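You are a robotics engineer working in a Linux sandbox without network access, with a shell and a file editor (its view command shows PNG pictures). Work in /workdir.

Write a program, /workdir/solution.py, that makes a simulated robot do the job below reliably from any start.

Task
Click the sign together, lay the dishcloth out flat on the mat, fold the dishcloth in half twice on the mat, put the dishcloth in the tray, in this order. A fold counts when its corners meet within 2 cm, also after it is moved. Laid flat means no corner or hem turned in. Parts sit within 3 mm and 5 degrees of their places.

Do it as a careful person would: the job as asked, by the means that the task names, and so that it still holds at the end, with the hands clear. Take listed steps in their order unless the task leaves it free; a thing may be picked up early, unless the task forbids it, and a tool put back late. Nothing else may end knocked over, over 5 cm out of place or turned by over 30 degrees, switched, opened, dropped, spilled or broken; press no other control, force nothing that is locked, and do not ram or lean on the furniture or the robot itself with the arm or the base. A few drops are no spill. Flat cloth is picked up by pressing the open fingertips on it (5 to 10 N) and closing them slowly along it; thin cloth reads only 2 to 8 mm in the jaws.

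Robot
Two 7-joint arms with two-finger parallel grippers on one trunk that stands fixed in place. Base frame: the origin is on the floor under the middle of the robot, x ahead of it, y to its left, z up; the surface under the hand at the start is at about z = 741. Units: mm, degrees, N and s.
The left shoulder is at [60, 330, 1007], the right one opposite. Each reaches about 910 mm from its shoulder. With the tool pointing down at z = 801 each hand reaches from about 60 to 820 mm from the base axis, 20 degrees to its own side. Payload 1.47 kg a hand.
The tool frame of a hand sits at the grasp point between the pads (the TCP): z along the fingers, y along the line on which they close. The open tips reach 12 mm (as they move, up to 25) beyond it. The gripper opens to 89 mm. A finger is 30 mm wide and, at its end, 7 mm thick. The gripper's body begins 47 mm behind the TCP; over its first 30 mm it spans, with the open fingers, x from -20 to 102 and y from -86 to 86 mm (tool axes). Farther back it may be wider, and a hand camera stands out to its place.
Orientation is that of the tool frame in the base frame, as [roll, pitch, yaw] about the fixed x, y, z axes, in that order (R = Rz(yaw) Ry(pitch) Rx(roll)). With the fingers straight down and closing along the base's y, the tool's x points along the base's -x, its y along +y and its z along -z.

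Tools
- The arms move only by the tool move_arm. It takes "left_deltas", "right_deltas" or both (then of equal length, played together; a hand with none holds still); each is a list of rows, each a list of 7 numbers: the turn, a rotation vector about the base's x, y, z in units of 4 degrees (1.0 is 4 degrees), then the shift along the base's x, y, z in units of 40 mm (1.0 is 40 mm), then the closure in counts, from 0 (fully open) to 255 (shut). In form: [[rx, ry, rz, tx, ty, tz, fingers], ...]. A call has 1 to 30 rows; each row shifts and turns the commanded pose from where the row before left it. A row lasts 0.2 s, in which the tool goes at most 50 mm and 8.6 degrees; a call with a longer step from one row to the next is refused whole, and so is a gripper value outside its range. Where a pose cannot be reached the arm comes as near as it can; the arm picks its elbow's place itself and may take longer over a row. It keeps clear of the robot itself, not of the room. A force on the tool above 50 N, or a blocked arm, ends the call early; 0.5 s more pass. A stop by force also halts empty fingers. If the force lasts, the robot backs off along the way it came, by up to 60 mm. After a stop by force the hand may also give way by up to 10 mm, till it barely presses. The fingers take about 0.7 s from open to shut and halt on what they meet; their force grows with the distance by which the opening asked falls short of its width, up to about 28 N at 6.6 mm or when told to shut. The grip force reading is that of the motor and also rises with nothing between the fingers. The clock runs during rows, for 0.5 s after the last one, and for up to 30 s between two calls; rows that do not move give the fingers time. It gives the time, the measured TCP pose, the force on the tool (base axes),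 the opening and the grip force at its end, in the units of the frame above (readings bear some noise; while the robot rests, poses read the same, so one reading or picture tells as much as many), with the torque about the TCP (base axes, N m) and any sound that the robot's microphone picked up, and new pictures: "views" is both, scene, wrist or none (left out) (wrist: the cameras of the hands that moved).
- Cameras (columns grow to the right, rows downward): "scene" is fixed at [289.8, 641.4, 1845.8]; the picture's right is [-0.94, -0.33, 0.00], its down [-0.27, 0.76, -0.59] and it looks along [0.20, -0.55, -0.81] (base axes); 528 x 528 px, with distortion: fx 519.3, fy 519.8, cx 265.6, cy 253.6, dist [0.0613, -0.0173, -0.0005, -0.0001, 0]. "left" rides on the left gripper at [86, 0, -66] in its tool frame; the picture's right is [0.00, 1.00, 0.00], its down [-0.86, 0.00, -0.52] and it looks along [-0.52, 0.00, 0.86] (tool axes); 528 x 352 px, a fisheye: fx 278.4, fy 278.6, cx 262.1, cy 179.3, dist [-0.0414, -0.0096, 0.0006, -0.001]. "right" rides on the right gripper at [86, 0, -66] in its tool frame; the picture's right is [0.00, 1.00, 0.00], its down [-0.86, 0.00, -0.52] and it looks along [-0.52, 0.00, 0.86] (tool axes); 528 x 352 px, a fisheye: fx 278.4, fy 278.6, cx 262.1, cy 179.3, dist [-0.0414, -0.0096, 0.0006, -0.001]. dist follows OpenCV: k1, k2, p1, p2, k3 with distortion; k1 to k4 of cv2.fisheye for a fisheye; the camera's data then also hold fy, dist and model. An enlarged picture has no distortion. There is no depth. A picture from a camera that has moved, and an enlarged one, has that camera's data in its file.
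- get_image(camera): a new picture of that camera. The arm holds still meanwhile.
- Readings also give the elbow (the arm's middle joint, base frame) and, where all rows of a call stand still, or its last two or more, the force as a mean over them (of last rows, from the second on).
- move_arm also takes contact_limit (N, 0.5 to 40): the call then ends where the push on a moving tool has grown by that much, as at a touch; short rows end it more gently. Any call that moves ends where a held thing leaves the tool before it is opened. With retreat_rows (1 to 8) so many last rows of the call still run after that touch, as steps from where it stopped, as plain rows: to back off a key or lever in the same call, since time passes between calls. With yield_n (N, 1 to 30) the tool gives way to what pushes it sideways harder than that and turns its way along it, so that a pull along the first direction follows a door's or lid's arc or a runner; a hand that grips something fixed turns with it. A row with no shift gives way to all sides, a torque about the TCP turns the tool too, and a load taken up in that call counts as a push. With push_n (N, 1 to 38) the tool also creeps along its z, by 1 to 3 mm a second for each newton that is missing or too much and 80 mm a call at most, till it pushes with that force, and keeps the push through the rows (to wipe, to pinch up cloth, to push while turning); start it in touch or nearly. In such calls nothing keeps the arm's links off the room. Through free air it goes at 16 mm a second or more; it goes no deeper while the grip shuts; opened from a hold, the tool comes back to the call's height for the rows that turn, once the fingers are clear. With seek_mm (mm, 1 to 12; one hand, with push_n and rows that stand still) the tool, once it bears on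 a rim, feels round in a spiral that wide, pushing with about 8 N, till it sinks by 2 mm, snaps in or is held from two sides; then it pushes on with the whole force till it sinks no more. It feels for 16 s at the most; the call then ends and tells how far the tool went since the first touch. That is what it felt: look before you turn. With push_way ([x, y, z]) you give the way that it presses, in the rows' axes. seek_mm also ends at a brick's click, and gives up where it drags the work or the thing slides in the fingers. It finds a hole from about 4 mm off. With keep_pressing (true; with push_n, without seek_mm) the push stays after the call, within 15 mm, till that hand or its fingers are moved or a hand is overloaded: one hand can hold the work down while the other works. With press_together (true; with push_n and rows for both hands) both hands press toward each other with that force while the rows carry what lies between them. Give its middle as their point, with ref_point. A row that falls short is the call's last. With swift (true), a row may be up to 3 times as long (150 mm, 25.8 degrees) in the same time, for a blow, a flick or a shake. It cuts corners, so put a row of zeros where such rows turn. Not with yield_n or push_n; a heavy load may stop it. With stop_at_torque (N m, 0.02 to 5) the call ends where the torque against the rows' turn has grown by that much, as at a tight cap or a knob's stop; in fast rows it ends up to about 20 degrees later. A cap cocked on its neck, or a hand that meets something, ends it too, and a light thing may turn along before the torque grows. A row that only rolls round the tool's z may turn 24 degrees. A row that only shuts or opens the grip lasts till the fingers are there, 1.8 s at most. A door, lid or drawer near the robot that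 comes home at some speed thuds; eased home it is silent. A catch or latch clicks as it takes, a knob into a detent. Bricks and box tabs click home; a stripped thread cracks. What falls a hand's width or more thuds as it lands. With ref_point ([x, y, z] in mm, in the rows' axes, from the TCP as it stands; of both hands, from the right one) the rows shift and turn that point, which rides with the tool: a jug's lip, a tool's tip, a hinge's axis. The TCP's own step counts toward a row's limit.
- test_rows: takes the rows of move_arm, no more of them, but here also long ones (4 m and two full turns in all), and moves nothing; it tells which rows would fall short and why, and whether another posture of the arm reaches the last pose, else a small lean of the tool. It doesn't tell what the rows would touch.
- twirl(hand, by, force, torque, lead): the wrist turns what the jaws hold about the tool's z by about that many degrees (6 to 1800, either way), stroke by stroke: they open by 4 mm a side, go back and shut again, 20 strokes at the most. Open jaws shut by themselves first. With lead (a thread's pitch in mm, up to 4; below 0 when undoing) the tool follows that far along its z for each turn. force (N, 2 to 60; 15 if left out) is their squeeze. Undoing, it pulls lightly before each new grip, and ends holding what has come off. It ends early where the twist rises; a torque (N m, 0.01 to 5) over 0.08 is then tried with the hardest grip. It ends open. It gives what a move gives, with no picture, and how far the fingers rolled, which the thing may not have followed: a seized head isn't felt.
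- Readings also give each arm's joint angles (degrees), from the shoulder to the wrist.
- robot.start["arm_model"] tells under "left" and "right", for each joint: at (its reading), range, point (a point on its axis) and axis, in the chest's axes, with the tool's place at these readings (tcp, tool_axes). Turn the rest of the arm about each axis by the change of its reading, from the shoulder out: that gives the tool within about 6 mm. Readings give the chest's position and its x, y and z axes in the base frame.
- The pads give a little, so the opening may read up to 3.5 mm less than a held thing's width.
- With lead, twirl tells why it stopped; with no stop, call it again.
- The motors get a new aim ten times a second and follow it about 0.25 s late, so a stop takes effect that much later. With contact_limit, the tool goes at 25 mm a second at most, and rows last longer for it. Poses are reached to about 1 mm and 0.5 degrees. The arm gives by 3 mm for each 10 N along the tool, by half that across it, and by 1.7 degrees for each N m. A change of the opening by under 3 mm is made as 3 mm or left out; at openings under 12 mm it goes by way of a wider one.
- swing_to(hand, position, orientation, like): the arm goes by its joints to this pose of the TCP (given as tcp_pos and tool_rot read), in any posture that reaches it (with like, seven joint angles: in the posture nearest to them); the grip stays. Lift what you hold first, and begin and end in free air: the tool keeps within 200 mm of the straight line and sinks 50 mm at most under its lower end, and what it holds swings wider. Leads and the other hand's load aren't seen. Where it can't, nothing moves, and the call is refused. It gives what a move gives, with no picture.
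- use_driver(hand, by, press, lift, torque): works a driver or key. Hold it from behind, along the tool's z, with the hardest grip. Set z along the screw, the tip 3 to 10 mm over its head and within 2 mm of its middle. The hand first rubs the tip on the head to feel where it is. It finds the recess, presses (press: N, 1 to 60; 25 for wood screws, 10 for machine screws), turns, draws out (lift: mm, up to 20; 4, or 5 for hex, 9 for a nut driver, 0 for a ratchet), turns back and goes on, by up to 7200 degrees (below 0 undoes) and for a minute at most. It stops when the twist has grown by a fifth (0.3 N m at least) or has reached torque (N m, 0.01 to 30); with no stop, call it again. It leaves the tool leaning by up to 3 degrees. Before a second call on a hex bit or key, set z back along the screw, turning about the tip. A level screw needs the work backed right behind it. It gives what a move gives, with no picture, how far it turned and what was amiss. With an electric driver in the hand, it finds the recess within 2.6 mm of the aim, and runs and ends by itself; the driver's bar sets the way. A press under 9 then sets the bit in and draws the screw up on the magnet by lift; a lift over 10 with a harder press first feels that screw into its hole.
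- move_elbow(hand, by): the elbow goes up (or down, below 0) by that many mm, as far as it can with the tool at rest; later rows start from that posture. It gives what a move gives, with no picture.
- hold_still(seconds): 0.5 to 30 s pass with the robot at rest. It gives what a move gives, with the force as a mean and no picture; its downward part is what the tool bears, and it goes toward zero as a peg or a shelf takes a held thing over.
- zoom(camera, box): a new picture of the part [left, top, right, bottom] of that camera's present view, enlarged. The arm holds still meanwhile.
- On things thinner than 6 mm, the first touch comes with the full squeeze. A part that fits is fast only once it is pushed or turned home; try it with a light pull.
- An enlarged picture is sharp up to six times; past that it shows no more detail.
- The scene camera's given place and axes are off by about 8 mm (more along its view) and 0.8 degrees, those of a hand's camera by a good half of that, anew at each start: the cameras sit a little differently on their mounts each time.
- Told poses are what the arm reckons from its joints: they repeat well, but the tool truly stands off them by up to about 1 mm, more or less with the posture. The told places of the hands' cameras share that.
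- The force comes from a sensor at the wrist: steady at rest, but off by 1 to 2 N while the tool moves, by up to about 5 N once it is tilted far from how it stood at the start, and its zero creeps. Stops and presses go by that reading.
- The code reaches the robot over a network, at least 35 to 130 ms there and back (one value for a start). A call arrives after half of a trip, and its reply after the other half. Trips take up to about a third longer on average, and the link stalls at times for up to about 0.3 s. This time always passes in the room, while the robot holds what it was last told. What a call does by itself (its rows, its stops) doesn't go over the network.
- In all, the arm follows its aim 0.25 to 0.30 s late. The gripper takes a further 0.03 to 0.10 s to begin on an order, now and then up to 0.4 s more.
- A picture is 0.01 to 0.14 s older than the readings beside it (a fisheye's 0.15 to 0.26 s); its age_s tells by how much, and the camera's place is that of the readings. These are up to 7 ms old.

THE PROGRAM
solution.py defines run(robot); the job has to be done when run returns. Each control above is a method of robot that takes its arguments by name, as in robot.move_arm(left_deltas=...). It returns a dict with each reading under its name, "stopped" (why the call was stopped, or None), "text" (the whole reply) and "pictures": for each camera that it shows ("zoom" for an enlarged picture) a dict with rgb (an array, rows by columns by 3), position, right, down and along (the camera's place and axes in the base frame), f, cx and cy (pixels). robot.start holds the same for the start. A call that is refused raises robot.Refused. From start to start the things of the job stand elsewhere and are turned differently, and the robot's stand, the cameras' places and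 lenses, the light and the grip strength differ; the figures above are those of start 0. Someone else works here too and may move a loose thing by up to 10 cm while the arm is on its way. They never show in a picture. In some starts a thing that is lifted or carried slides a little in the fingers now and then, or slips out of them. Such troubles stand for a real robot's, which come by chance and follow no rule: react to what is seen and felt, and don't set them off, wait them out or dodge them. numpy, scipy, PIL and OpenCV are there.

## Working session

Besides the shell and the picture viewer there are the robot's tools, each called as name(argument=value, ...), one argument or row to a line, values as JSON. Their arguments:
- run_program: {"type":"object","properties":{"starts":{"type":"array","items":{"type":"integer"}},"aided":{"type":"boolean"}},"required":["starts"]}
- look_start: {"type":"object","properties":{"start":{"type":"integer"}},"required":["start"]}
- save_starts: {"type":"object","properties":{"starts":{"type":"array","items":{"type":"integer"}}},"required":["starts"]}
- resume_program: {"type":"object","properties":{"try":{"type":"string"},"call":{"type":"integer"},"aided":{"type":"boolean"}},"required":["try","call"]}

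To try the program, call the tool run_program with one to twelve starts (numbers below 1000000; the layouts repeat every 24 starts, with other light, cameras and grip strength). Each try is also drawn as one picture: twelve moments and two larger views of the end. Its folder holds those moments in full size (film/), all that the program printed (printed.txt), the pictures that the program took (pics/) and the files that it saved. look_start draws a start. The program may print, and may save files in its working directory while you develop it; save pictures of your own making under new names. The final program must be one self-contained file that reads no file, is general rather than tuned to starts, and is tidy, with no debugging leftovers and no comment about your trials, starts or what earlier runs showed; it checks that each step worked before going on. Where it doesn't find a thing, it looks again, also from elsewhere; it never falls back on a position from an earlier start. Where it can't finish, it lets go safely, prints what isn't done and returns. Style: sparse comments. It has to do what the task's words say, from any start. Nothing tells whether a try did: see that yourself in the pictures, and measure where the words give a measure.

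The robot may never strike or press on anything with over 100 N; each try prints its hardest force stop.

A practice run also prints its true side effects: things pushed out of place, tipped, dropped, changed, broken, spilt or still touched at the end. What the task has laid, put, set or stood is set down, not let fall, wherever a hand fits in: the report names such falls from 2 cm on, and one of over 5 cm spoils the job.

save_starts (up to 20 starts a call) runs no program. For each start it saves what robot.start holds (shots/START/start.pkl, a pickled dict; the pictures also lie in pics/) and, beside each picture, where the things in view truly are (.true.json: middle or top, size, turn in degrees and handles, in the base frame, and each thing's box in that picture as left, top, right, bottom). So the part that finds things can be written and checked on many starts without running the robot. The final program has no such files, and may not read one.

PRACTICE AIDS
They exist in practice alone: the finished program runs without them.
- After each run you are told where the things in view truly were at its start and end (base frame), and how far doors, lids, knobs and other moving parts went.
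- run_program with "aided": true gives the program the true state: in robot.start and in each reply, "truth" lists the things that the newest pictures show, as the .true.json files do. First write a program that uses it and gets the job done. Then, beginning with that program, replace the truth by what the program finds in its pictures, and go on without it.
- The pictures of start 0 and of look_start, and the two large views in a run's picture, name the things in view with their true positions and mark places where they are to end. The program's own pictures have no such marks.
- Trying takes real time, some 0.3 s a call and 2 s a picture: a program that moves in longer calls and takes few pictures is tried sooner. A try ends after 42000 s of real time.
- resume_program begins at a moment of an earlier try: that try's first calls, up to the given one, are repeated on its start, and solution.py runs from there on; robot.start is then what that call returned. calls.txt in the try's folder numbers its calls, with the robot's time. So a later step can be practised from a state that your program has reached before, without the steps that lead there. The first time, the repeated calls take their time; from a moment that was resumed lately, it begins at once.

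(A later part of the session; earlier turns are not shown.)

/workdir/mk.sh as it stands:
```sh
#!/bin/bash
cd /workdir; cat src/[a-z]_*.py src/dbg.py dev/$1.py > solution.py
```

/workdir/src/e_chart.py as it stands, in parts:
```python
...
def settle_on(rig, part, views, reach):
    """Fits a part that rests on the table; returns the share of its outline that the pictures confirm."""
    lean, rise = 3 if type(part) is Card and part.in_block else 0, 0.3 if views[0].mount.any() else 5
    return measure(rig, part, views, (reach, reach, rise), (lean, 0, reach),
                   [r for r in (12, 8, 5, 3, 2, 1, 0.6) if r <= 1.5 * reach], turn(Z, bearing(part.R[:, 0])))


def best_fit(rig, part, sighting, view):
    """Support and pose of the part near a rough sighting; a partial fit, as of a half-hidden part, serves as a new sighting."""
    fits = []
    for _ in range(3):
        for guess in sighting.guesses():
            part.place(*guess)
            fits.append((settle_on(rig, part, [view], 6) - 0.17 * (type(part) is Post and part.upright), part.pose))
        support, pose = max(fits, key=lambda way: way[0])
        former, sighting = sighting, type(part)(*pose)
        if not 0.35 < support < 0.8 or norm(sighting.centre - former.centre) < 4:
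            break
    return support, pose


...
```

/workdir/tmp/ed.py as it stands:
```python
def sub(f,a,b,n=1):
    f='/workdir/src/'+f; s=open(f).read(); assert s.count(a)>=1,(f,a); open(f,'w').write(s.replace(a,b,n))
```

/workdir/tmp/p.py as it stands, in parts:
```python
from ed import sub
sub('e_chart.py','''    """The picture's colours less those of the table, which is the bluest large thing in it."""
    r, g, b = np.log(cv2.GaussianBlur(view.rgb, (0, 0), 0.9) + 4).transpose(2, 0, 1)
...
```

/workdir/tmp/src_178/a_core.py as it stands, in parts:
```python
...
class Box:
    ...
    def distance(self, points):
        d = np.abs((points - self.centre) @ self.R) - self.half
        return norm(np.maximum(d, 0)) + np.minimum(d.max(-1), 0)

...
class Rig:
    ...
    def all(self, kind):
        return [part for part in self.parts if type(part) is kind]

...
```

```bash
cd /workdir/tmp; python3 - <<'E'
from ed import sub
sub('e_chart.py','''            fits.append((settle_on(rig, part, [view], 6) - 0.17 * (type(part) is Post and part.upright), part.pose))
''','''            support = settle_on(rig, part, [view], 6) - 0.17 * (type(part) is Post and part.upright)
            fits.append((support * all(box.distance(part.centre) > 2 for box in rig.fixtures.get("block", [])), part.pose))
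''')
E
cd ..; cat src/h_cloth.py | grep -v '#dbg$'
```

```text
# ---------------------------------------------------------------- seeing the cloth

OPEN, HALF, QUARTER = (400, 282), (400, 141), (200, 141)
CORNERS = np.array([(-1, -1), (1, -1), (1, 1), (-1, 1)])


class Cloth:
    """The cloth's outline as a rectangle of the given size; x runs along it, to the left or away from the robot."""

    def __init__(self, chart, size):
        fabric, ground = chart.layer("cloth", MAT + 1), sum(chart.layer(shade, MAT + 1) for shade in ("mat", "table", "tray"))
        ground = np.minimum(ground, 1)
        mask = largest(grown(grown(grown(fabric > 0.5, 3), -8), 5))
        self.size, self.spots = np.array(size, float), np.c_[chart.grid[mask], np.full(mask.sum(), MAT)]
        self.match, self.p, self.yaw = chart.slab(np.float32(mask) - ground, size, range(-44, 136, 4))
        fall = np.dstack(np.gradient(cv2.GaussianBlur(np.float32(mask), (0, 0), 1.5)))
        rim = mask & ~grown(mask, -CELL) & grown(ground > 0.5, 8)
        self.rim = (chart.grid[rim] - unit(fall[rim] + 1e-9) * CELL / 2 - self.p[:2]) @ self.R[:2, :2]
        self.corners = np.array([self.point(self.corner(signs)) for signs in CORNERS])

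    R = property(lambda self: turn(Z, self.yaw))
    area = property(lambda self: len(self.spots) * CELL ** 2)
    widths = property(lambda self: norm(self.corners[[0, 1]] - self.corners[[3, 2]]))

    @property
    def warp(self):
        """How far the worst corner lies from that of a true rectangle."""
        ideal, seen = (CORNERS * self.size / 2) @ (1, 1j), (self.corners - self.corners.mean(0)) @ (1, 1j, 0)
        return np.abs(seen - ideal * np.exp(1j * np.angle(np.vdot(ideal, seen)))).max()

    def is_neat(self, match=0.88):
        return self.match > match and 0.9 < self.area / self.size.prod() < 1.15

    def point(self, local):
        return at(self.p + self.R[:, :2] @ local, MAT)

    def edge(self, axis, sign, place, reach=40):
        """Where the outline crosses this axis on this side, at a place along the other axis."""
        across, along = self.rim[:, axis], self.rim[:, 1 - axis]
        near = ((np.abs(across - sign * self.size[axis] / 2) < 25) & (np.abs(along - place) < reach)
                & (np.abs(along) < self.size[1 - axis] / 2 - 14))
        if near.sum() < 8:
            return sign * self.size[axis] / 2
        return least_squares(lambda v: v[0] + v[1] * (along[near] - place) - across[near],
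                             (np.median(across[near]), 0), loss="soft_l1").x[0]

    def end(self, sign):
        """The middle of one end of the folded cloth, reckoned from the crease."""
        across = self.edge(1, 1, sign * (self.size[0] / 2 - 35)) - CFG['a']
        return self.point((self.edge(0, sign, across, 25), across))

    def corner(self, signs):
        return np.array([self.edge(axis, signs[axis], signs[1 - axis] * self.size[1 - axis] / 2, 90) for axis in (0, 1)])

    def trace_corners(self, yaw):
        """Takes the outline's own tips for those corners that a rectangle at about this angle misses."""
        tips = self.spots[(self.spots @ turn(Z, yaw)[:, :2] @ CORNERS.T).argmax(0)]
        self.corners = np.where(norm(self.corners - tips)[:, None] < 16, self.corners, tips)

    def twist(self, i, yaw):
        """How far a corner points away from where it would in a flat cloth at this angle; nothing if that is little."""
        around = self.spots[norm(self.spots - self.corners[i]) < 90]
        twist = wrap(bearing(self.corners[i] - around.mean(0)) - bearing(CORNERS[i]) - yaw)
        return twist * (abs(twist) > 12)


def look_down(hand, place):
    """A list with a wide picture of this place from above; it is empty if the hand cannot get there."""
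    spots = hand.eye.vantages(place, (0, hand.outward(place)), (31, 40, 50), (400,), 12)
    hand.grip(89)
    for spot in sorted(spots, key=lambda spot: spot[3] + 10 * spot[1][2, 2] + 4 * abs(spot[1][1, 0]))[:2]:
        with contextlib.suppress(Failed):
            hand.go(*spot[:3])
            return [hand.eye.wide()]
    return []


def bare_chart(rig, views, rightmost=-np.inf):
    if not views:
        raise Failed("no camera can be brought over the cloth")
    chart = Chart(views, np.maximum(rig.low - 12, (-np.inf, rightmost)), rig.high)
    mask_known(rig, chart)
    return chart


def see_cloth(rig, centre, size):
    """Measures the cloth in a picture by each hand."""
    views = []
    for hand in rig.hands:
        hand.other.park()
        views += look_down(hand, centre + Y * hand.sign * size[0] / 5)
    return Cloth(bare_chart(rig, views), size)


# ---------------------------------------------------------------- laying the cloth out

Stance = collections.namedtuple("Stance", "cost hand track posture bodies")


def lead(R):
    """The way back from a touch: straight up, or along the tool if that leans far."""
    return np.where(R[..., 2:, 2] < -0.9, Z, -R[..., 2])


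def stances(hand, tracks, opening, drawbacks=0, marks=7, ignore=(), least=4):
    """Those tracks of poses that the arm can follow, the easiest first."""
    marks = np.linspace(0, len(tracks[0]) - 1, marks).astype(int)
    p, R = (np.array([[track[i][k] for track in tracks] for i in marks]) for k in (0, 1))
    first, worst = hand.chain.postures(p[0] + lead(R[0]) * 60, R[0])
    q, bodies = first, []
    for pose in zip(p, R):
        q, strain = hand.chain.solve(*pose, q, relax=6)
        worst = np.maximum(worst, strain)
        bodies.append(hand.body(q, opening))
    bodies = np.stack(bodies, 1)
    gap = hand.rig.clearance(np.concatenate([hand.body(first, opening)[:, None], bodies], 1), ignore, floor=False).min(1)
    cost = worst + np.maximum(0, 25 - gap) / 3 + drawbacks
    return [Stance(cost[i], hand, tracks[i], first[i], bodies[i]) for i in cost.argsort() if worst[i] < 15 and gap[i] > least]


def easiest(choices):
    if not choices:
        raise Failed("the hand cannot reach the cloth")
    return min(choices, key=lambda stance: stance.cost)


def best_pair(lefts, rights, apart=45):
    """The easiest two stances in which the arms keep apart."""
    for pair in sorted(itertools.product(lefts, rights), key=lambda pair: pair[0].cost + pair[1].cost)[:1500]:
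        a, b = (stance.bodies[:, stance.bodies[0, :, 3] > 10] for stance in pair)
        if (norm(a[:, :, None, :3] - b[:, None, :, :3]) - a[:, :, None, 3] - b[:, None, :, 3]).min() > apart:
            return pair
    raise Failed("the hands cannot reach the cloth")


def together(hands, tracks, **options):
    """Plays the tracks to their ends; cloth that merely brushes past open fingers is no reason to stop."""
    rig = hands[0].rig
    while tracks[0]:
        stopped = rig.play(dict(zip(hands, tracks)), **options)
        if stopped and ("left the tool" not in stopped or all(track[0][2] is None and hand.opening == 0
                                                              for hand, track in zip(hands, tracks))):
            raise Failed(stopped)
        tracks = [track[max(1, rig.rows_played - 2 * bool(stopped)):] for track in tracks]


def approach(chosen, opening):
    """Brings the hands to just above the beginnings of their tracks."""
    hands = [stance.hand for stance in chosen]
    order = sorted(chosen, key=lambda stance: stance.hand.sign * stance.track[0][0][1])
    order[0].hand.other.park()
    for stance in order:
        p, R = stance.track[0]
        stance.hand.grip(opening)
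        stance.hand.go(p + lead(R) * 60, R, stance.posture)
    together(hands, [[(stance.track[0][0] + lead(stance.track[0][1]) * back, None, None) for back in (40, 22, 10, 5, 5)] for stance in chosen])
    return hands


def rise(hands, way=Z):
    together(hands, [[(hand.aim_p + way * back, None, None) for back in (8, 20, 40, 65, 90)] for hand in hands])


def pressings(hand, way, places):
    """Stances for pressing on one of these places of the cloth (along, across, drawback) as it goes its way."""
    tracks, drawbacks = [], []
    for (along, across, drawback), spin, tilt in itertools.product(places, range(0, 360, 45), (0, 22)):
        tips = [at(pose, MAT) + turn(Z, pose[2]) @ (along, across, 0) for pose in way]
        tools = [tool(pose[2] + spin, tilt) for pose in way]
        if min(p[0] for p in tips) > hand.rig.low[0] + 36:
            tracks.append([(p - R[:, 2] * tip(45) + Z * 15 * sin(tilt), R) for p, R in zip(tips, tools)])
            drawbacks.append(drawback + tilt / 3)
    return stances(hand, tracks, 45, np.array(drawbacks)) if tracks else []


def slide(chosen, opening=45):
    """Draws what lies under the fingertips along."""
    hands = approach(chosen, opening)
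    press = dict(push_n=6, push_way=DOWN)
    together(hands, [[(None, None, None)] * 5 for _ in hands], **press)
    together(hands, [[(at(p, stance.hand.aim_p[2]), R, None) for p, R in stance.track] for stance in chosen], **press)
    rise(hands, lead(hands[0].aim_R))


def uncover(rig):
    """Draws the cloth back from the parts, as far as it can hang over the table's edge without sliding off."""
    if rig.uncovered:
        return
    cloth = see_cloth(rig, rig.mat[0] + Y * 350, OPEN)
    far = (cloth.corners[1] + cloth.corners[2]) / 2
    pull = min(85, far[0] - rig.low[0] - 250)
    if pull > 20 and abs(cloth.yaw) < 40:
        way = np.linspace(at(cloth.p, cloth.yaw), at(cloth.p - X * pull, cloth.yaw), 8)
        choices = []
        for hand in rig.hands:
            sides = hand.sign * np.array([105, 75, 45])
            alongs = (rig.low[0] + 42 + pull - cloth.p[0] + sides * sin(cloth.yaw)) / cos(cloth.yaw)
            choices.append(pressings(hand, way, list(zip(alongs, sides, (0, 2, 5)))))
        slide(best_pair(*choices))
    rig.uncovered = True
    for part in rig.parts:
        part.confirmed &= norm(part.p - far) > 220


def draw_up(rig, cloth):
    """Draws a cloth that hangs far over the edge onto the table, as far as there is room; tells whether it did."""
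    hem = np.linspace(cloth.point((200, -141)), cloth.point((200, 141)), 20)
    pulls = np.arange(0, 150, 5)
    hems = hem + pulls[:, None, None] * cloth.R[:, 0]
    room = (pulls * np.cumprod(rig.clearance(np.insert(hems, 3, 15, axis=2), floor=False) > 0)).max()
    pull = min(room, rig.mat[0][0] + 150 - hem[0, 0])
    if pull < 25 or abs(cloth.yaw) > 40:
        return False
    way = np.linspace(at(cloth.p, cloth.yaw), at(cloth.p + cloth.R[:, 0] * pull, cloth.yaw), 10)
    places = np.array([(164, 105, 0), (164, 70, 2), (135, 105, 4), (135, 70, 6)])
    try:
        pair = best_pair(*(pressings(hand, way, places * (1, hand.sign, 1)) for hand in rig.hands))
    except Failed:
        return False
    slide(pair)
    return True


def way_round(cloth, centre, yaw):
    """Poses (x, y, yaw) that swing the cloth round its far corner, which first draws back from what stands behind."""
    corner = np.array([200, -141, 0])
    start, end = cloth.p + cloth.R @ corner, centre + turn(Z, yaw) @ corner
    way = []
    for t in np.linspace(0, 1, 2 + int((7 * abs(yaw - cloth.yaw) + norm(end - start)) / 18)):
        shares = (min(1, 2.5 * t), t * t, 0) if start[0] > end[0] else (min(1, 2.5 * t), t, 0)
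        now = cloth.yaw + (yaw - cloth.yaw) * t
        way.append(at(start + (end - start) * shares - turn(Z, now) @ corner, now))
    return way


def swing_round(rig, cloth, centre, yaw):
    way = way_round(cloth, centre, yaw)
    pair = best_pair(pressings(rig.left, way, [(160, -105, 0), (125, -105, 3), (160, -60, 3), (165, -10, 6)]),
                     pressings(rig.right, way, [(along, -105, along / 15 + 11) for along in range(-135, 70, 20)]))
    slide(pair)


def draw_corners(rig, cloth, pairs, shifts, yaw):
    """Shifts two corners at once, each under one hand; the first pair that the hands can reach is taken."""
    ways = []
    for i, (corner, shift) in enumerate(zip(cloth.corners, shifts)):
        now = yaw + cloth.twist(i, yaw)
        begin, end = corner - turn(Z, now)[:, :2] @ CORNERS[i] * 36, corner + turn(Z, yaw)[:, :2] @ (shift - CORNERS[i] * 36)
        ways.append(np.linspace(at(begin, now), at(end, yaw), max(8, int(norm(shifts).max() / 12))))
    for pair in pairs:
        with contextlib.suppress(Failed):
            chosen = best_pair(*(pressings(hand, ways[i], [(0, 0, 0)]) for hand, i in zip(rig.hands, pair)))
            break
    else:
        raise Failed("the hands cannot reach the cloth's corners")
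    slide(chosen)


def square_up(rig, cloth, centre, yaw):
    """Draws the two corners of one long edge to their places, which pulls the rest straight."""
    misses = CORNERS * OPEN / 2 - ((cloth.corners - centre) @ turn(Z, yaw))[:, :2]
    pairs = sorted(((1, 0), (2, 3)), key=lambda pair: -sum(norm(misses[i]) + misses[i, 1] * CORNERS[i, 1] for i in pair))
    draw_corners(rig, cloth, pairs, misses + CORNERS * (2, 0), yaw)


def widen(rig, cloth, yaw):
    """Pulls the narrower end taut, which draws a pleat out."""
    pairs = ((0, 3), (3, 0)) if cloth.widths[0] < cloth.widths[1] else ((1, 2), (2, 1))
    draw_corners(rig, cloth, pairs, CORNERS * (0, (OPEN[1] - cloth.widths.min()) / 2 + 10), yaw)


def lay_out(rig, place):
    centre, yaw = rig.mat
    hem = centre + np.linspace((-141, -200, 10), (141, -200, 10), 9)
    goal = centre + Y * np.clip(35 - rig.tray.distance(hem).min(), 0, 14)
    cloth = see_cloth(rig, place, OPEN)
    if draw_up(rig, cloth):
        cloth = see_cloth(rig, place, OPEN)
    for step, warp in enumerate((6, 6, 6, 6, 7, 7, 8, 10, 12, 14)):
        if norm(cloth.spots.mean(0) - goal) > 150 or cloth.is_neat() and abs(cloth.yaw - yaw - 90) > 20:
            swing_round(rig, cloth, goal, yaw + 90)
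        else:
            cloth.trace_corners(yaw + 90)
            if (np.abs((cloth.corners - centre) @ turn(Z, yaw))[:, :2] < (160, 226)).all() and cloth.warp < warp:
                return cloth
            if step % 2 == 0 and cloth.widths.min() < 270 and cloth.warp < 30:
                widen(rig, cloth, yaw + 90)
            else:
                square_up(rig, cloth, goal, yaw + 90)
        cloth = see_cloth(rig, centre, OPEN)
    raise Hopeless("the cloth could not be laid out on the mat")
```

```bash
cd /workdir; cat src/i_fold.py src/j_main.py | grep -v '#dbg$'
```

```text
# ---------------------------------------------------------------- folding

END_BITE = 44


def ease(n):
    return (1 - cos(180 * ramp(n))) / 2


def strip_place(rig):
    """Place and direction for the first fold: in easy reach, pointing at the tray, and so far from it that a hand gets at its end."""
    first = rig.mat[0] + X * np.clip(530 - rig.mat[0][0], -30, 30)
    yaw = np.clip(bearing(first - X * 22 - tray_goal(rig.tray, first)), 78, 102)
    places = first + np.outer(range(-10, 91, 5), Y)
    shapes = rig.right.shape(places - heading(yaw) * 188 + Z * tip(52), np.tile(tool(yaw - 90), (len(places), 1, 1)), 52)
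    return places[np.minimum(rig.clearance(shapes, floor=False), 12).argmax()], yaw


def tray_goal(tray, p):
    """The point on the tray's long axis, near its middle, that is best reached from p."""
    return tray.centre + tray.R[:, 0] * np.clip((p - tray.centre) @ tray.R[:, 0], -65, 65)


def fold_track(p, R, middle, goal, way, twist, hang=151):
    """Lifts the cloth till it hangs and lays it down, dragging the hem at first so that it trails."""
    lay = polyline([(-hang - 30, hang), (-hang - 15, hang - 20), (60 - hang, hang - 50), (-3, 11), (-2, 10)], 16)
    top = goal - way * (hang + 30)
    centres = ([(middle + Z * hang * t, 0) for t in (0, *ramp(12))]
               + [(middle + (top - middle) * t + Z * hang, t) for t in (*ease(14), 1, 1, 1)]
               + [(goal + way * d + Z * z, 1) for d, z in (*lay, (0, 7))])
    return [(centre + turn(Z, twist * t) @ (p - middle), turn(Z, twist * t) @ R) for centre, t in centres]


def bear_on(hands, push):
    """Presses the open fingertips down and rolls each tool till both its fingers bear alike."""
    idle = [(hand.force, hand.torque) for hand in hands]
    tools = [hand.aim_R for hand in hands]
    for rows in (8, 5, 5, 5, 5):
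        together(hands, [[(None, R, None)] * rows for R in tools], push_n=push, push_way=DOWN)
        axes, levers = [np.cross(R[:, 1], Z) for R in tools], []
        for hand, (force, torque), axis in zip(hands, idle, axes):
            load = hand.force - force
            levers.append((1000 * (hand.torque - torque) @ axis - tip(hand.opening) * load @ hand.R[:, 1]) / max(load[2], 3))
        if np.abs(levers).max() < 4:
            break
        tools = [turn(axis, np.clip(lever, -35, 35) * push / 260) @ R for axis, lever, R in zip(axes, levers, tools)]


def pinch(hands, opening):
    together(hands, [[(None, None, None)] * 3] * len(hands))
    bear_on(hands, 8)
    closing = [(None, None, opening * (1 - t)) for t in ramp(10)] + [(None, None, 0)] * 2
    together(hands, [closing] * len(hands), push_n=8, push_way=DOWN)
    if min(hand.width for hand in hands) < 1.2:
        together(hands, [[(hand.aim_p + Z * 6, None, w) for w in (20, 40, 50, 50)] for hand in hands])
        rise(hands)
        raise Failed("the cloth was not pinched")


def fold_lengthwise(rig, cloth, place, yaw):
    """Pinches both ends of the middle line, lifts the cloth till it hangs double and lays it down toward the robot."""
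    ends = (cloth.corners[1] + cloth.corners[2]) / 2, (cloth.corners[0] + cloth.corners[3]) / 2
    middle, along = (ends[0] + ends[1]) / 2, unit(ends[0] - ends[1])
    way, choices = heading(yaw + 90), []
    for hand, end in zip(rig.hands, ends):
        p = end - along * hand.sign * 22 + Z * tip(50)
        tracks = [fold_track(p, tool(bearing(along) + spin), middle, place + way * 70, way, yaw - bearing(along)) for spin in (0, 180)]
        choices.append(stances(hand, tracks, 50, marks=12))
    pair = best_pair(*choices)
    hands = approach(pair, 50)
    pinch(hands, 50)
    together(hands, [[(p, R, None) for p, R in stance.track[1:]] for stance in pair])
    together(hands, [[(hand.aim_p + way * w / 2, None, w) for w in (10, 20, 30, 40, 50, 50)] for hand in hands])
    rise(hands)


def scoop(stance, outward, bite, thickness):
    """Takes all layers at an edge: one finger holds them down while the other, bearing on the mat, sweeps them up."""
    hand, opening, R, axis = stance.hand, bite + 8, stance.track[0][1], np.cross(outward, Z)
    roll, push = np.degrees(thickness / (opening + 7)), 11
    approach([stance], opening)
    hand.play(hand.line(R=turn(axis, -roll) @ R) + [(None, None, None)] * 3)
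    force, torque = hand.force, hand.torque
    for _ in range(5):
        together([hand], [[(None, turn(axis, -roll) @ R, None)] * 6], push_n=push)
        load = hand.force - force
        miss = 0.08 * (opening + 7) - (1000 * (hand.torque - torque) @ axis - tip(opening) * load @ outward) / max(load[2], 3)
        if abs(miss) < 4:
            break
        roll += np.clip(miss, -20, 20) * push / 220
    start = hand.aim_p
    sweep = [(start - outward * opening / 2 * t, turn(axis, -roll - 2.2 * t) @ R, opening * (1 - t)) for t in ramp(10)]
    together([hand], [sweep + [(None, None, 0)] * 6], push_n=push)
    low = hand.aim_p
    together([hand], [hand.line(low + Z * 30 - outward * 3, R, step=8) + [(None, None, None)] * 2])
    if not 2.65 < hand.width < 20:
        together([hand], [hand.line(low + Z * 10, step=8) + [(low + Z * 10 + outward * w / 2, None, w) for w in range(14, 85, 14)]])
        rise([hand])
        raise Failed("not all layers of the cloth were taken")


def flip_track(p, R, along, goal, pull):
    """Draws the scooped end back and carries it over; there one finger stays put while the end unrolls, then brushes over it."""
    lifted = p + along * (END_BITE / 2 + 7) + Z * 30
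    begin = lifted - along * (pull + min(21, 3 * pull))
    end = goal - along * (END_BITE + CFG['d1']) + Z * (16 + tip(0))
    drag = [lifted + (begin - lifted) * t for t in ease(8)]
    arc = [begin + (end - begin) * s + Z * 120 * sin(180 * t) for s, t in zip(ease(28), ramp(28))]
    release = [end + along * w / 2 for w in (12, 20, 30, 40, 50, 60, 70, 70)]
    brush = [end + along * (35 + d) - Z * z for d, z in polyline([(0, 0), (10, 9), (42, 9), (54, 0)], 9)]
    return [(q, R) for q in (p, *drag, *arc, *release, *brush)]


def far_end(hand, place):
    """The strip's left end, which the camera of the lifting hand sees near the given place."""
    stub = Cloth(bare_chart(hand.rig, [hand.eye.wide()], place[1] - 110), (110, 141))
    return stub.end(1) if stub.match > 0.6 and norm(stub.end(1) - place) < 30 else place


def fold_across(rig, strip):
    """Scoops up the right end, draws the strip onto the mat and turns that end over onto the other; returns where the cloth then lies."""
    along, across, end = strip.R[:, 0], strip.R[:, 1], strip.end(1)
    p = strip.end(-1) + along * (END_BITE / 2 - 4) + Z * (tip(END_BITE + 8) + 2)
    for pull in np.clip((end - rig.mat[0]) @ along - 193, 0, 70) * np.array([1, 0.85, 0.7, 0.4, 0]):
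        tracks = [flip_track(p, tool(bearing(along) + spin), along, end - along * pull, pull) for spin in (90, -90)]
        choices = [stance for hand in rig.hands for stance in stances(hand, tracks, END_BITE + 8, marks=16)]
        if choices:
            break
    stance = easiest(choices)
    hand, end = stance.hand, end - along * pull
    scoop(stance, -along, END_BITE, 2.2)
    overrun = np.interp(hand.width, (4.3, 5, 6.2, 8, 9), (9, 4, 0, 0, 8))  # a thin pleat or a bunched end unrolls farther
    together([hand], [[(p, R, None) for p, R in stance.track[1:23]]])
    shift = along * ((far_end(hand, end) - end) @ along - overrun) + across * (0.14 * pull - 3.5)
    openings = [None] * 14 + [12, 20, 30, 40, 50, 60] + [70] * 20
    rows = [(p + shift * min(1, i / 8), R, w) for i, ((p, R), w) in enumerate(zip(stance.track[23:], openings))]
    for phase in (rows[:14], rows[14:22], rows[22:]):
        together([hand], [phase])
    rise([hand])
    return end + shift - along * 100


def spine(quarter):
    """The middle of the second crease, in the cloth's frame."""
    return np.array([quarter.edge(0, -1, -3, 25), -3])


def pat(rig, quarter, local, push):
    """Presses the shut fingertips on a place of the folded cloth, which flattens its bends there."""
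    p = quarter.point(local) + Z * (tip(0) + 22)
    tracks = [[(p - Z * down, tool(quarter.yaw + spin)) for down in (0, 18)] for spin in (90, -90)]
    hands = approach([easiest([stance for hand in rig.hands for stance in stances(hand, tracks, 0, marks=2)])], 0)
    together(hands, [hands[0].line(p - Z * 12, step=3)])
    together(hands, [[(None, None, None)] * 12], push_n=push, push_way=DOWN)
    rise(hands)


def smooth(rig, quarter):
    """Flattens the corners, which the grip has left bent, and the spine, where the next grip goes."""
    pat(rig, quarter, quarter.corner((1, -1)) + (-14, 14), 6)
    pat(rig, quarter, spine(quarter) + (7, 0), 8)


# ---------------------------------------------------------------- putting the cloth away

def see_tray(rig):
    """Places the tray afresh and returns a chart of it."""
    rig.left.park()
    tray = rig.tray
    views = [view for d in (-70, 70) for view in look_down(rig.right, at(tray.centre, TABLE) + tray.R[:, 0] * d)]
    views = views or look_down(rig.right, at(tray.centre, TABLE) + (-60, 90, 0))
    if not views:
        raise Failed("no camera can be brought over the tray")
    find_tray(rig, Chart(views))
    return Chart(views, rig.tray.centre - (210, 130, 0), rig.tray.centre + (210, 130, 0))


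def ways_over(tray, p, outward):
    """Tracks that draw the cloth by its spine over the tray's rim and lay it on the floor behind.

    On the way the fingers point ahead, which leaves the top layer slack, so that the rim does not shift it.
    """
    across = tray.R[:, 1]
    goal = tray_goal(tray, p)
    ahead, length = unit(at(goal - p, 0)), norm(at(goal - p, 0))
    rim = length - 137 / abs(ahead @ across)
    way = polyline([(0, 30), (max(5, rim - 130), 35), (max(10, rim - 50), 105), (rim + 130, 105), (length + 75, 40), (length + 72, 24)], 12)
    for spin, lean in itertools.product((90, -90), (36, 28, 20, 12)):
        R, axis, twist = tool(bearing(outward) + spin), np.cross(Z, ahead), wrap(bearing(ahead) - bearing(outward))
        track = []
        leans = np.r_[-22 * np.minimum(1, np.arange(1, len(way) - 1) / 7), (lean + 22) * ramp(14) - 22]
        for i, ((s, z), leaning) in enumerate(zip([*way, *way[-1:].repeat(12, 0)], leans)):
            now = turn(axis, leaning) @ turn(Z, twist * min(1, (i + 1) / 10)) @ R
            track.append((at(p, MAT) + ahead * s + Z * z - now[:, 2] * tip(0), now))
        parted = track[-1][0] + turn(axis, lean) @ -ahead * 14
        leaving = [(parted + ahead * 35 * t + Z * 60 * t * t, now) for t in ramp(8)]
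        yield [(p, R), *track, *leaving], (45 - lean) / 3


def put_away(rig, quarter, bite):
    """Scoops up the spine, which lies toward the tray, and draws the cloth in."""
    hand, outward = rig.right, -quarter.R[:, 0]
    p = quarter.point(spine(quarter)) - outward * (bite / 2 - 4) + Z * (tip(bite + 8) + 2)
    tracks, drawbacks = zip(*ways_over(rig.tray, p - outward * (bite / 2 + 7) + Z * 30, outward))
    stance = easiest(stances(hand, [[(p, track[0][1]), *track] for track in tracks], 34, np.array(drawbacks), 24))
    scoop(stance, outward, bite, 3.4)
    rows = [(p, R, None) for p, R in stance.track[2:]]
    together([hand], [rows[:-8]])
    up = hand.aim_R[:, 1] * np.sign(hand.aim_R[2, 1])
    together([hand], [[(hand.aim_p + up * (w - 6) / 2, None, w) for w in (14, 22, 34, 34)] + rows[-8:]])
    rise([hand])
    hand.move(at(rig.tray.centre, 960), tool(bearing(hand.aim_R[:, 0])))


def straighten(rig, laid):
    """Strokes the top sheet toward the open end, which pulls out any twist that it got on the way."""
    hand, opening = rig.right, 70
    way = [laid.point((60 + d, -12)) + Z * (12 + tip(opening)) for d in range(9)]
    stance = easiest(stances(hand, [[(p, tool(laid.yaw + spin)) for p in way] for spin in (0, 180)], opening))
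    approach([stance], opening)
    together([hand], [[(None, None, None)] * 3])
    bear_on([hand], 3)
    together([hand], [[(at(p, hand.aim_p[2]), None, None) for p in way]], push_n=3, push_way=DOWN)
    rise([hand])


# ---------------------------------------------------------------- the job

def persist(rig, step, *arguments):
    """Runs a step, which begins by looking, until it has worked."""
    for attempt in range(3):
        try:
            return step(rig, attempt, *arguments)
        except Failed as why:
            print(f"Trying again: {why}.")
            back_off(rig)
    raise Hopeless("it failed three times")


def first_fold(rig, attempt):
    cloth = lay_out(rig, rig.mat[0] + Y * (0 if attempt else 350))
    rig.left_to_do.pop("laying the cloth out", None)
    with contextlib.suppress(Failed):
        see_tray(rig)
    place, yaw = strip_place(rig)
    fold_lengthwise(rig, cloth, place, yaw)
    return place


def second_fold(rig, attempt, place):
    strip = see_cloth(rig, place, HALF)
    if not strip.is_neat(0.88 - 0.03 * attempt):
        raise Failed("the first fold is not neat")
    return fold_across(rig, strip)


def into_tray(rig, attempt, place):
    see_tray(rig)
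    quarter = see_cloth(rig, place, QUARTER)
    if not quarter.is_neat(0.88 - 0.03 * attempt):
        raise Failed("the second fold is not neat")
    smooth(rig, quarter)
    quarter = see_cloth(rig, place, QUARTER)
    rig.left_to_do.pop("folding the cloth", None)
    put_away(rig, quarter, 25 + 3 * attempt)


def cloth_in_tray(rig):
    laid = Cloth(see_tray(rig), QUARTER)
    if laid.match < 0.7:
        raise Hopeless("the cloth does not lie folded in the tray")
    return laid


def check_tray(rig, attempt):
    if not attempt:
        straighten(rig, cloth_in_tray(rig))
    cloth_in_tray(rig)


def withdraw(rig):
    """Sets down whatever is still held and takes the hands away."""
    for hand in rig.hands:
        with contextlib.suppress(Failed):
            if hand.held:
                put_aside(hand)
    for hand in rig.hands * 2:
        with contextlib.suppress(Failed):
            back_off(rig)
            hand.park()


def do_sign(rig):
    build_sign(rig)
    rig.left_to_do.pop("clicking the sign together")


def do_cloth(rig):
    place = persist(rig, first_fold)
    place = persist(rig, second_fold, place)
    persist(rig, into_tray, place)
    persist(rig, check_tray)
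    rig.left_to_do.pop("putting the cloth in the tray")


def run(robot):
    rig = Rig(robot)
    rig.left_to_do = dict.fromkeys(("clicking the sign together", "laying the cloth out", "folding the cloth", "putting the cloth in the tray"))
    try:
        survey(rig)
        do_sign(rig)
        do_cloth(rig)
    except Exception as why:
        print(f"Stopped: {why}.")
    withdraw(rig)
    print(f"Not done: {'; '.join(rig.left_to_do)}." if rig.left_to_do else "Done.")
```

```bash
cd /workdir; ./mk.sh e70; cat dev/e70.py
```

```text
(no output)
```

run_program(
  starts=[249,242,250,266],
  aided=true,
)

```text
start 249: the program ran to its end; ended at 946 s after 604 calls; force stops 0; side effects: none; picture: runs/181_start249/film.png
truly, at the start (base frame, mm): card frame middle [617.0, -348.0, 769.0], turned 26.0 degrees; offer card middle [626.0, 86.0, 778.0], turned -78.0 degrees; header clip middle [719.0, 137.0, 755.0], turned -104.0 degrees; sign post middle [662.0, -264.0, 749.0], turned -123.0 degrees; sign post middle [740.0, -372.0, 749.0], turned -28.0 degrees; dishcloth middle [470.0, 277.0, 741.0], its own corners [[259.0, 416.0, 741.0], [270.0, 135.0, 741.0], [672.0, 145.0, 741.0], [661.0, 426.0, 741.0]], 100% lying open; mat top [440.0, -150.0, 741.0], turned -90.0 degrees; show tray top [561.0, -562.0, 744.0], turned -90.0 degrees; card block middle [625.0, 85.0, 750.0], turned -78.0 degrees; tray middle [561.0, -562.0, 771.0], turned -90.0 degrees; sign foot middle [665.0, -50.0, 752.0], turned -90.0 degrees; leaflet middle [859.0, -50.0, 873.0], turned -90.0 degrees
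truly, at the end (base frame, mm): card frame middle [665.0, -51.0, 842.0], turned 90.0 degrees; offer card middle [665.0, -50.0, 860.0], turned -90.0 degrees; header clip middle [666.0, -50.0, 895.0], turned 90.0 degrees; sign post middle [665.0, -18.0, 790.0], turned -138.0 degrees; sign post middle [665.0, -82.0, 790.0], turned -161.0 degrees; dishcloth middle [489.0, -555.0, 750.0], its own corners [[544.0, -452.0, 758.0], [537.0, -455.0, 754.0], [542.0, -454.0, 753.0], [544.0, -457.0, 748.0]], 27% lying open; mat top [440.0, -150.0, 741.0], turned -90.0 degrees; show tray top [561.0, -562.0, 744.0], turned -91.0 degrees; tray middle [561.0, -562.0, 772.0], turned -91.0 degrees
Trying again: not all layers of the cloth were taken.
Done.

start 242: the program ran to its end; ended at 963 s after 617 calls; force stops 0; side effects: none; picture: runs/181_start242/film.png
truly, at the start (base frame, mm): card frame middle [746.0, -218.0, 768.0], turned 42.0 degrees; offer card middle [724.0, 163.0, 778.0], turned -62.0 degrees; header clip middle [749.0, 254.0, 755.0], turned -138.0 degrees; sign post middle [667.0, -189.0, 749.0], turned -68.0 degrees; dishcloth middle [449.0, 237.0, 739.0], its own corners [[273.0, 397.0, 711.0], [276.0, 119.0, 690.0], [634.0, 90.0, 742.0], [655.0, 361.0, 741.0]], 95% lying open; mat top [490.0, -100.0, 741.0], turned -90.0 degrees; show tray top [610.0, -449.0, 744.0], turned -94.0 degrees; tray middle [610.0, -449.0, 771.0], turned -94.0 degrees; sign foot middle [715.0, 0.0, 752.0], turned -90.0 degrees
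truly, at the end (base frame, mm): card frame middle [715.0, 0.0, 842.0], turned 90.0 degrees; offer card middle [715.0, -1.0, 860.0], turned -90.0 degrees; header clip middle [716.0, 0.0, 895.0], turned 90.0 degrees; sign post middle [715.0, -32.0, 790.0], turned -10.0 degrees; sign post middle [715.0, 32.0, 790.0], turned -90.0 degrees; dishcloth middle [536.0, -447.0, 751.0], its own corners [[590.0, -349.0, 756.0], [587.0, -348.0, 749.0], [596.0, -344.0, 747.0], [598.0, -348.0, 745.0]], 25% lying open; mat top [490.0, -100.0, 741.0], turned -90.0 degrees; show tray top [610.0, -449.0, 744.0], turned -94.0 degrees; tray middle [610.0, -449.0, 771.0], turned -94.0 degrees
Done.

start 250: the program ran to its end; ended at 934 s after 605 calls; force stops 0; side effects: none; picture: runs/181_start250/film.png
truly, at the start (base frame, mm): card frame middle [700.0, -240.0, 768.0], turned -79.0 degrees; offer card middle [743.0, 162.0, 778.0], turned -100.0 degrees; header clip middle [721.0, 269.0, 755.0], turned -3.0 degrees; sign post middle [676.0, -98.0, 750.0], turned -20.0 degrees; sign post middle [767.0, -70.0, 749.0], turned 109.0 degrees; dishcloth middle [461.0, 312.0, 740.0], its own corners [[267.0, 431.0, 698.0], [274.0, 153.0, 736.0], [673.0, 198.0, 741.0], [637.0, 477.0, 741.0]], 100% lying open; mat top [490.0, -50.0, 741.0], turned -90.0 degrees; show tray top [592.0, -472.0, 744.0], turned -91.0 degrees; sign foot middle [715.0, 50.0, 752.0], turned -90.0 degrees
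truly, at the end (base frame, mm): card frame middle [715.0, 49.0, 842.0], turned 90.0 degrees; offer card middle [714.0, 49.0, 860.0], turned -90.0 degrees; header clip middle [713.0, 49.0, 895.0], turned -90.0 degrees; sign post middle [715.0, 17.0, 790.0], turned -136.0 degrees; sign post middle [715.0, 81.0, 790.0], turned 163.0 degrees; dishcloth middle [518.0, -465.0, 750.0], its own corners [[584.0, -370.0, 755.0], [579.0, -369.0, 750.0], [582.0, -367.0, 749.0], [583.0, -369.0, 745.0]], 27% lying open; mat top [490.0, -50.0, 741.0], turned -90.0 degrees; show tray top [592.0, -472.0, 744.0], turned -91.0 degrees; tray middle [592.0, -472.0, 772.0], turned -91.0 degrees
Done.

start 266: the program ran to its end; ended at 1461 s after 941 calls; force stops 0; side effects: none; picture: runs/181_start266/film.png
truly, at the start (base frame, mm): card frame middle [746.0, -218.0, 768.0], turned 42.0 degrees; offer card middle [724.0, 163.0, 778.0], turned -62.0 degrees; header clip middle [749.0, 254.0, 755.0], turned -138.0 degrees; sign post middle [667.0, -189.0, 749.0], turned -68.0 degrees; dishcloth middle [449.0, 237.0, 739.0], its own corners [[273.0, 397.0, 711.0], [276.0, 119.0, 690.0], [634.0, 90.0, 742.0], [655.0, 361.0, 741.0]], 95% lying open; mat top [490.0, -100.0, 741.0], turned -90.0 degrees; show tray top [610.0, -449.0, 744.0], turned -94.0 degrees; card block middle [723.0, 162.0, 750.0], turned -62.0 degrees; tray middle [610.0, -449.0, 771.0], turned -94.0 degrees; sign foot middle [715.0, 0.0, 752.0], turned -90.0 degrees
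truly, at the end (base frame, mm): card frame middle [715.0, -1.0, 842.0], turned 90.0 degrees; offer card middle [421.0, -140.0, 771.0], turned -30.0 degrees; header clip middle [418.0, -138.0, 806.0], turned 150.0 degrees; sign post middle [715.0, -32.0, 790.0], turned 3.0 degrees; sign post middle [715.0, 32.0, 790.0], turned -90.0 degrees; dishcloth middle [382.0, 237.0, 721.0], its own corners [[292.0, 395.0, 623.0], [282.0, 119.0, 603.0], [548.0, 83.0, 742.0], [570.0, 363.0, 741.0]], 74% lying open; mat top [490.0, -100.0, 741.0], turned -90.0 degrees; show tray top [610.0, -449.0, 744.0], turned -94.0 degrees; tray middle [610.0, -449.0, 771.0], turned -94.0 degrees
Trying again: the clip is not in its place.
Trying again: the clip has been moved.
Trying again: the clip was not gripped.
Stopped: the clip could not be fitted.
Not done: clicking the sign together; laying the cloth out; folding the cloth; putting the cloth in the tray.
```

```bash
cd /workdir; grep -n "PLAN card" runs/181_start266/log.txt; awk '/PLAN card/{f=1} f' runs/181_start266/log.txt | cut -c1-200 | head -110
```

```text
110:#340 PLAN card left True
#340 PLAN card left True
#346   meas m120 card sup 0.98 [725.3 163.2 777.9] d [ 0.4 -0.2 -0. ] [-0.5  1.   0.4]
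#359   meas m121 card sup 0.91 [714.4   1.5 911.1] d [-0.3  1.2 -1.2] [-0.1 -0.  -0. ]
#361   meas m123 foot sup 0.60 [714.2   1.  753.3] d [-0.6  1.5 -0.6] [ 0.  -0.   0.9]
#363   meas m125 frame sup 0.62 [714.8   1.  841.6] d [ 0.7  0.  -1. ] [-0.  -0.1 -0.3]
#363   meas m127 card sup 0.94 [714.4   1.5 911.1] d [0. 0. 0.] [-0. -0.  0.]
#363   meas m128 foot sup 0.76 [714.2   1.  753.3] d [ 0. -0.  0.] [ 0.  0. -0.]
#368 card 0 0 left [ 0.22 -0.76 -1.71] [0.5 0.1 1.3]
#369       [-0.2  0.5  0. ] [-0.1 -0.4  3.2]  
#370       [-0.5  0.3 -0.2] [ 0.2 -0.3  7.5]  
#371       [-0.1  0.2 -0.1] [-0.2  0.4 10.3]  
#383   meas m129 foot sup 0.77 [715.3   1.1 753.3] d [ 1.1  0.  -0. ] [ 0.  -0.  -0.8]
#383   meas m130 card sup 0.88 [715.7   0.2 859.5] d [-0.2 -0.9 -1.3] [-0.5 -0.1 -0. ]
#383 check card 0.88 -1.3
#387 near cloth clip 200.0 False
#387  rec m137 clip True [1.   1.   1.   0.42 0.42 0.42] [749. 255. 755.]
#387 PLAN clip left True
#391   meas m137 clip sup 1.00 [749.6 256.  754.9] d [0.2 0.7 0.1] [-0.   0.   0.2]
#404   meas m138 clip sup 0.71 [715.3   3.4 946.4] d [ 0.1  2.2 -0.8] [-0.6 -0.  -0. ]
#404   meas m140 clip sup 0.68 [715.3   1.7 946.4] d [0.1 0.4 7.3] [-0.6 -0.   0. ]
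#404   meas m142 clip sup 0.39 [714.8   2.7 932.1] d [-0.4  1.5  1. ] [-1.5 -0.1 -0.1]
#404   meas m144 clip sup 0.76 [715.2   2.2 944.6] d [-0.   3.6 -4.1] [5.3 0.1 0. ]
#404   meas m146 clip sup 0.74 [715.2   2.2 944.5] d [-0.   3.6  3.8] [5.3 0.1 0. ]
#404   meas m148 clip sup 0.44 [715.    2.5 936.7] d [-0.2  3.9  4. ] [ 3.   0.1 -0.1]
#404   meas m150 clip sup 0.71 [715.3   3.4 946.4] d [ 0.1 -0.7  0.3] [-10.6  -0.1  -0. ]
#404   meas m152 clip sup 0.55 [715.    3.1 943.2] d [-0.2 -1.1  5. ] [-3.4 -0.  -0.1]
#404   meas m154 clip sup 0.24 [715.2   4.2 930.1] d [0. 0. 0.] [0. 0. 0.]
#406   meas m156 foot sup 0.74 [713.8   1.  753. ] d [-0.4 -0.  -0.3] [-0.   0.  -0.5]
#408   meas m158 card sup 0.79 [714.    1.  860.3] d [-0.5  0.  -0.2] [-0.4 -0.3  0.5]
#408   meas m160 clip sup 1.00 [715.3   3.4 946.4] d [0. 0. 0.] [-0. -0. -0.]
#408   meas m161 foot sup 0.86 [713.8   1.  753. ] d [-0.  0. -0.] [-0. -0. -0.]
#413 clip 0 0 left [ 0.22 -0.18  8.  ] [ 0.2 -0.4  1.5]
#414       [-0.8 -0.3  0.1] [0.1 0.  3.4]  
#415       [-1.2 -0.1 -0.1] [0.2 0.  7.9]  
#416       [-0.5 -0.1 -0.2] [ 0.5  0.2 10.6]  
#417       [-0.7  0.1 -0.3] [ 0.5  0.  13.5]  
#418       [ 0.2  0.6 -0.5] [ 0.5 -0.2 17. ]  
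#419       [ 0.1  0.9 -0.6] [ 0.7 -0.4 20.2]  
#420       [ 0.3  0.9 -0.7] [ 0.4  0.4 24. ]  
#421       [-0.1  1.  -0.7] [ 0.9 -0.1 26.1]  
#422       [ 0.2  0.9 -0.8] [ 0.   0.4 30.3]  
#423       [ 0.4  0.7 -0.8] [ 0.6  0.6 32.7]  
#424 STOP stopped in row 2 (left hand): the arm was blocked; the commanded pose is now the measured one ('l', [714.7, 7.6, 920.0], [-179.2, -30.1, -90.0], [0.2, 0.0, 2.9], [0.03, 0.04, -0.05], [12.0, 
#424       [1.  1.3 0. ] [-0.2  0.2  2.4] stopped in row 2 (left hand): the arm was blocked; the commanded pose is now the measured one 
#436 press left [ 0.31 -0.44 -2.69] left 15
#437       [-1.   0.5 -3. ] [ 0.6 -0.4 -0.2]  
#438       [-0.7  0.1 -6.8] [ 0.4 -0.1  0.3]  
#439 pressed [-0.39 -0.44 -9.49]
#446   meas m162 foot sup 0.61 [715.7   0.6 752.9] d [ 1.9 -0.4 -0.1] [ 0.   0.  -0.4]
#446   meas m163 clip sup 0.41 [715.6   0.2 898. ] d [-0.  -0.7  2.9] [-0.2 -0.  -0. ]
#446 check clip 0.41 2.9
#452   meas m164 foot sup 0.62 [714.2  -0.5 752.8] d [ 0.5 -1.5 -0.1] [-0. -0.  0.]
#452   meas m165 clip sup 0.40 [714.2   0.4 890.6] d [-0.   0.7 -4.4] [-0.2 -0.   0. ]
#452 check clip 0.4 -4.4
#452 FAILED the clip is not in its place < lose mount build_sign do_sign run
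#470   meas m166 foot sup 0.46 [715.2   0.4 752.9] d [ 1.4 -0.7 -0.1] [-0.  -0.   0.5]
#470   hull clip 0.97 [708,-4,888] [[10,50,-86],[-99,1,-10],[-4,86,50]]
#470   hull clip 0.96 [708,-1,891] [[6,85,-52],[-99,-3,-16],[-15,52,84]]
#470   hull clip 0.95 [708,1,897] [[-6,99,14],[-98,-4,-19],[-18,-15,97]]
#470   meas m170 clip sup 0.30 [713.7   1.3 895.2] d [0. 0. 0.] [0. 0. 0.]
#470   meas m174 clip sup 0.32 [713.7   1.3 900.2] d [0. 0. 0.] [0. 0. 0.]
#470   meas m178 clip sup 0.30 [713.7   1.3 905.2] d [0. 0. 0.] [0. 0. 0.]
#470   meas m182 clip sup 0.55 [706.9  -2.5 891.1] d [-0.9  1.8  3.5] [ 0.6 -1.   1.7]
#470   meas m186 clip sup 0.35 [708.3  -0.8 890.6] d [0. 0. 0.] [0. 0. 0.]
#470   meas m190 clip sup 0.89 [709.3   0.7 899.3] d [ 1.7 -0.6  1.9] [ -7.2 -10.9  -3.5]
#470 HUNTED clip 1.06 [709,1,899] [[-2,100,1],[-93,-1,-37],[-37,-1,93]]
#470 PLAN clip right False
#477   meas m194 clip sup 1.00 [709.5  -0.3 899.3] d [ 0.3 -1.   0.1] [-0.   0.  -0.2]
#493 near cloth clip 200.0 False
#493  rec m201 clip True [0.54 0.55 0.23 1.   1.   1.  ] [ 510. -127.  746.]
#493 PLAN clip left False
#501   meas m201 clip sup 0.81 [ 510.7 -126.   745.7] d [ 1.2  0.9 -0.1] [-0.  -0.  -0.7]
#519 near cloth clip 200.0 False
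#519  rec m208 clip True [0.5  0.49 0.27 0.72 0.7  0.71] [ 390. -176.  746.]
#519 PLAN clip right False
#523   meas m208 clip sup 0.97 [ 391.  -178.6  746.2] d [ 1.4 -2.4  0.3] [-0.  -0.  -0.7]
#540  rec m221 clip False [0.23 0.38 0.3  0.41 0.51 0.31 0.57 0.59 0.18 0.23 0.21 0.21] [548. -58. 756.]
#544  rec m227 clip False [0.26 0.28 0.29 0.17 0.15 0.18] [548. -58. 756.]
#548  rec m233 clip False [0.26 0.28 0.28 0.55 0.56 0.56] [548. -58. 756.]
#574 near cloth clip 200.0 False
#574  rec m239 clip True [0.51 0.51 0.51 0.96 0.95 0.96] [493. -90. 746.]
#574 PLAN clip right False
#578   meas m239 clip sup 0.99 [493.  -90.5 746. ] d [ 0.5 -0.5  0.1] [ 0. -0.  0.]
#595 near cloth clip 200.0 False
#595  rec m246 clip True [0.55 0.22 0.41 0.61 0.63 0.62] [ 603. -196.  746.]
#595 PLAN clip right False
#599   meas m246 clip sup 0.87 [ 601.  -197.1  746.2] d [-1.5 -1.6  0.3] [-0.   0.   0.3]
#616 near cloth clip 177.0 False
#616  rec m253 clip True [0.28 0.26 0.28 0.64 0.62 0.61] [428. -91. 746.]
#616 PLAN clip left False
#622   meas m253 clip sup 1.00 [430.2 -90.  745.3] d [ 1.8  1.1 -0.6] [-0.  0.  0.]
#640  rec m260 clip False [0.25 0.24 0.32 0.16 0.18 0.18] [548. -58. 756.]
#644  rec m266 clip False [0.23 0.21 0.29 0.19 0.19 0.11] [548. -58. 756.]
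#648  rec m272 clip False [0.37 0.37 0.34 0.23 0.22 0.19] [548. -58. 756.]
#675 near cloth clip 109.0 False
#675  rec m278 clip True [0.51 0.45 0.51 1.   1.   1.  ] [495. -27. 746.]
#675 PLAN clip left False
#681   meas m278 clip sup 1.00 [496.  -26.5 746.1] d [0.8 0.5 0.1] [-0.  -0.  -0.4]
#699 near cloth clip 200.0 False
#699  rec m291 clip True [0.49 0.49 0.29 0.49 0.55 0.3  0.65 0.7  0.12 0.59 0.73 0.66] [ 380. -201.  746.]
#703 near cloth clip 200.0 False
#703  rec m297 clip True [0.51 0.51 0.51 1.   1.   1.  ] [ 382. -199.  746.]
#703 PLAN clip left False
#709   meas m297 clip sup 1.00 [ 382.3 -198.6  745.4] d [ 0.8  0.4 -0.6] [-0.   0.  -0.3]
#727  rec m304 clip False [0.26 0.49 0.34 0.17 0.24 0.15] [488. -58. 756.]
#731  rec m310 clip False [0.19 0.48 0.34 0.18 0.22 0.14] [488. -58. 756.]
#735 near cloth clip 117.0 False
#735  rec m316 clip True [0.32 0.43 0.33 0.62 0.69 0.63] [432. -30. 746.]
#735 PLAN clip right False
#739   meas m316 clip sup 1.00 [434.6 -31.3 746.3] d [ 2.1 -1.   0.3] [-0.  -0.  -0.2]
```

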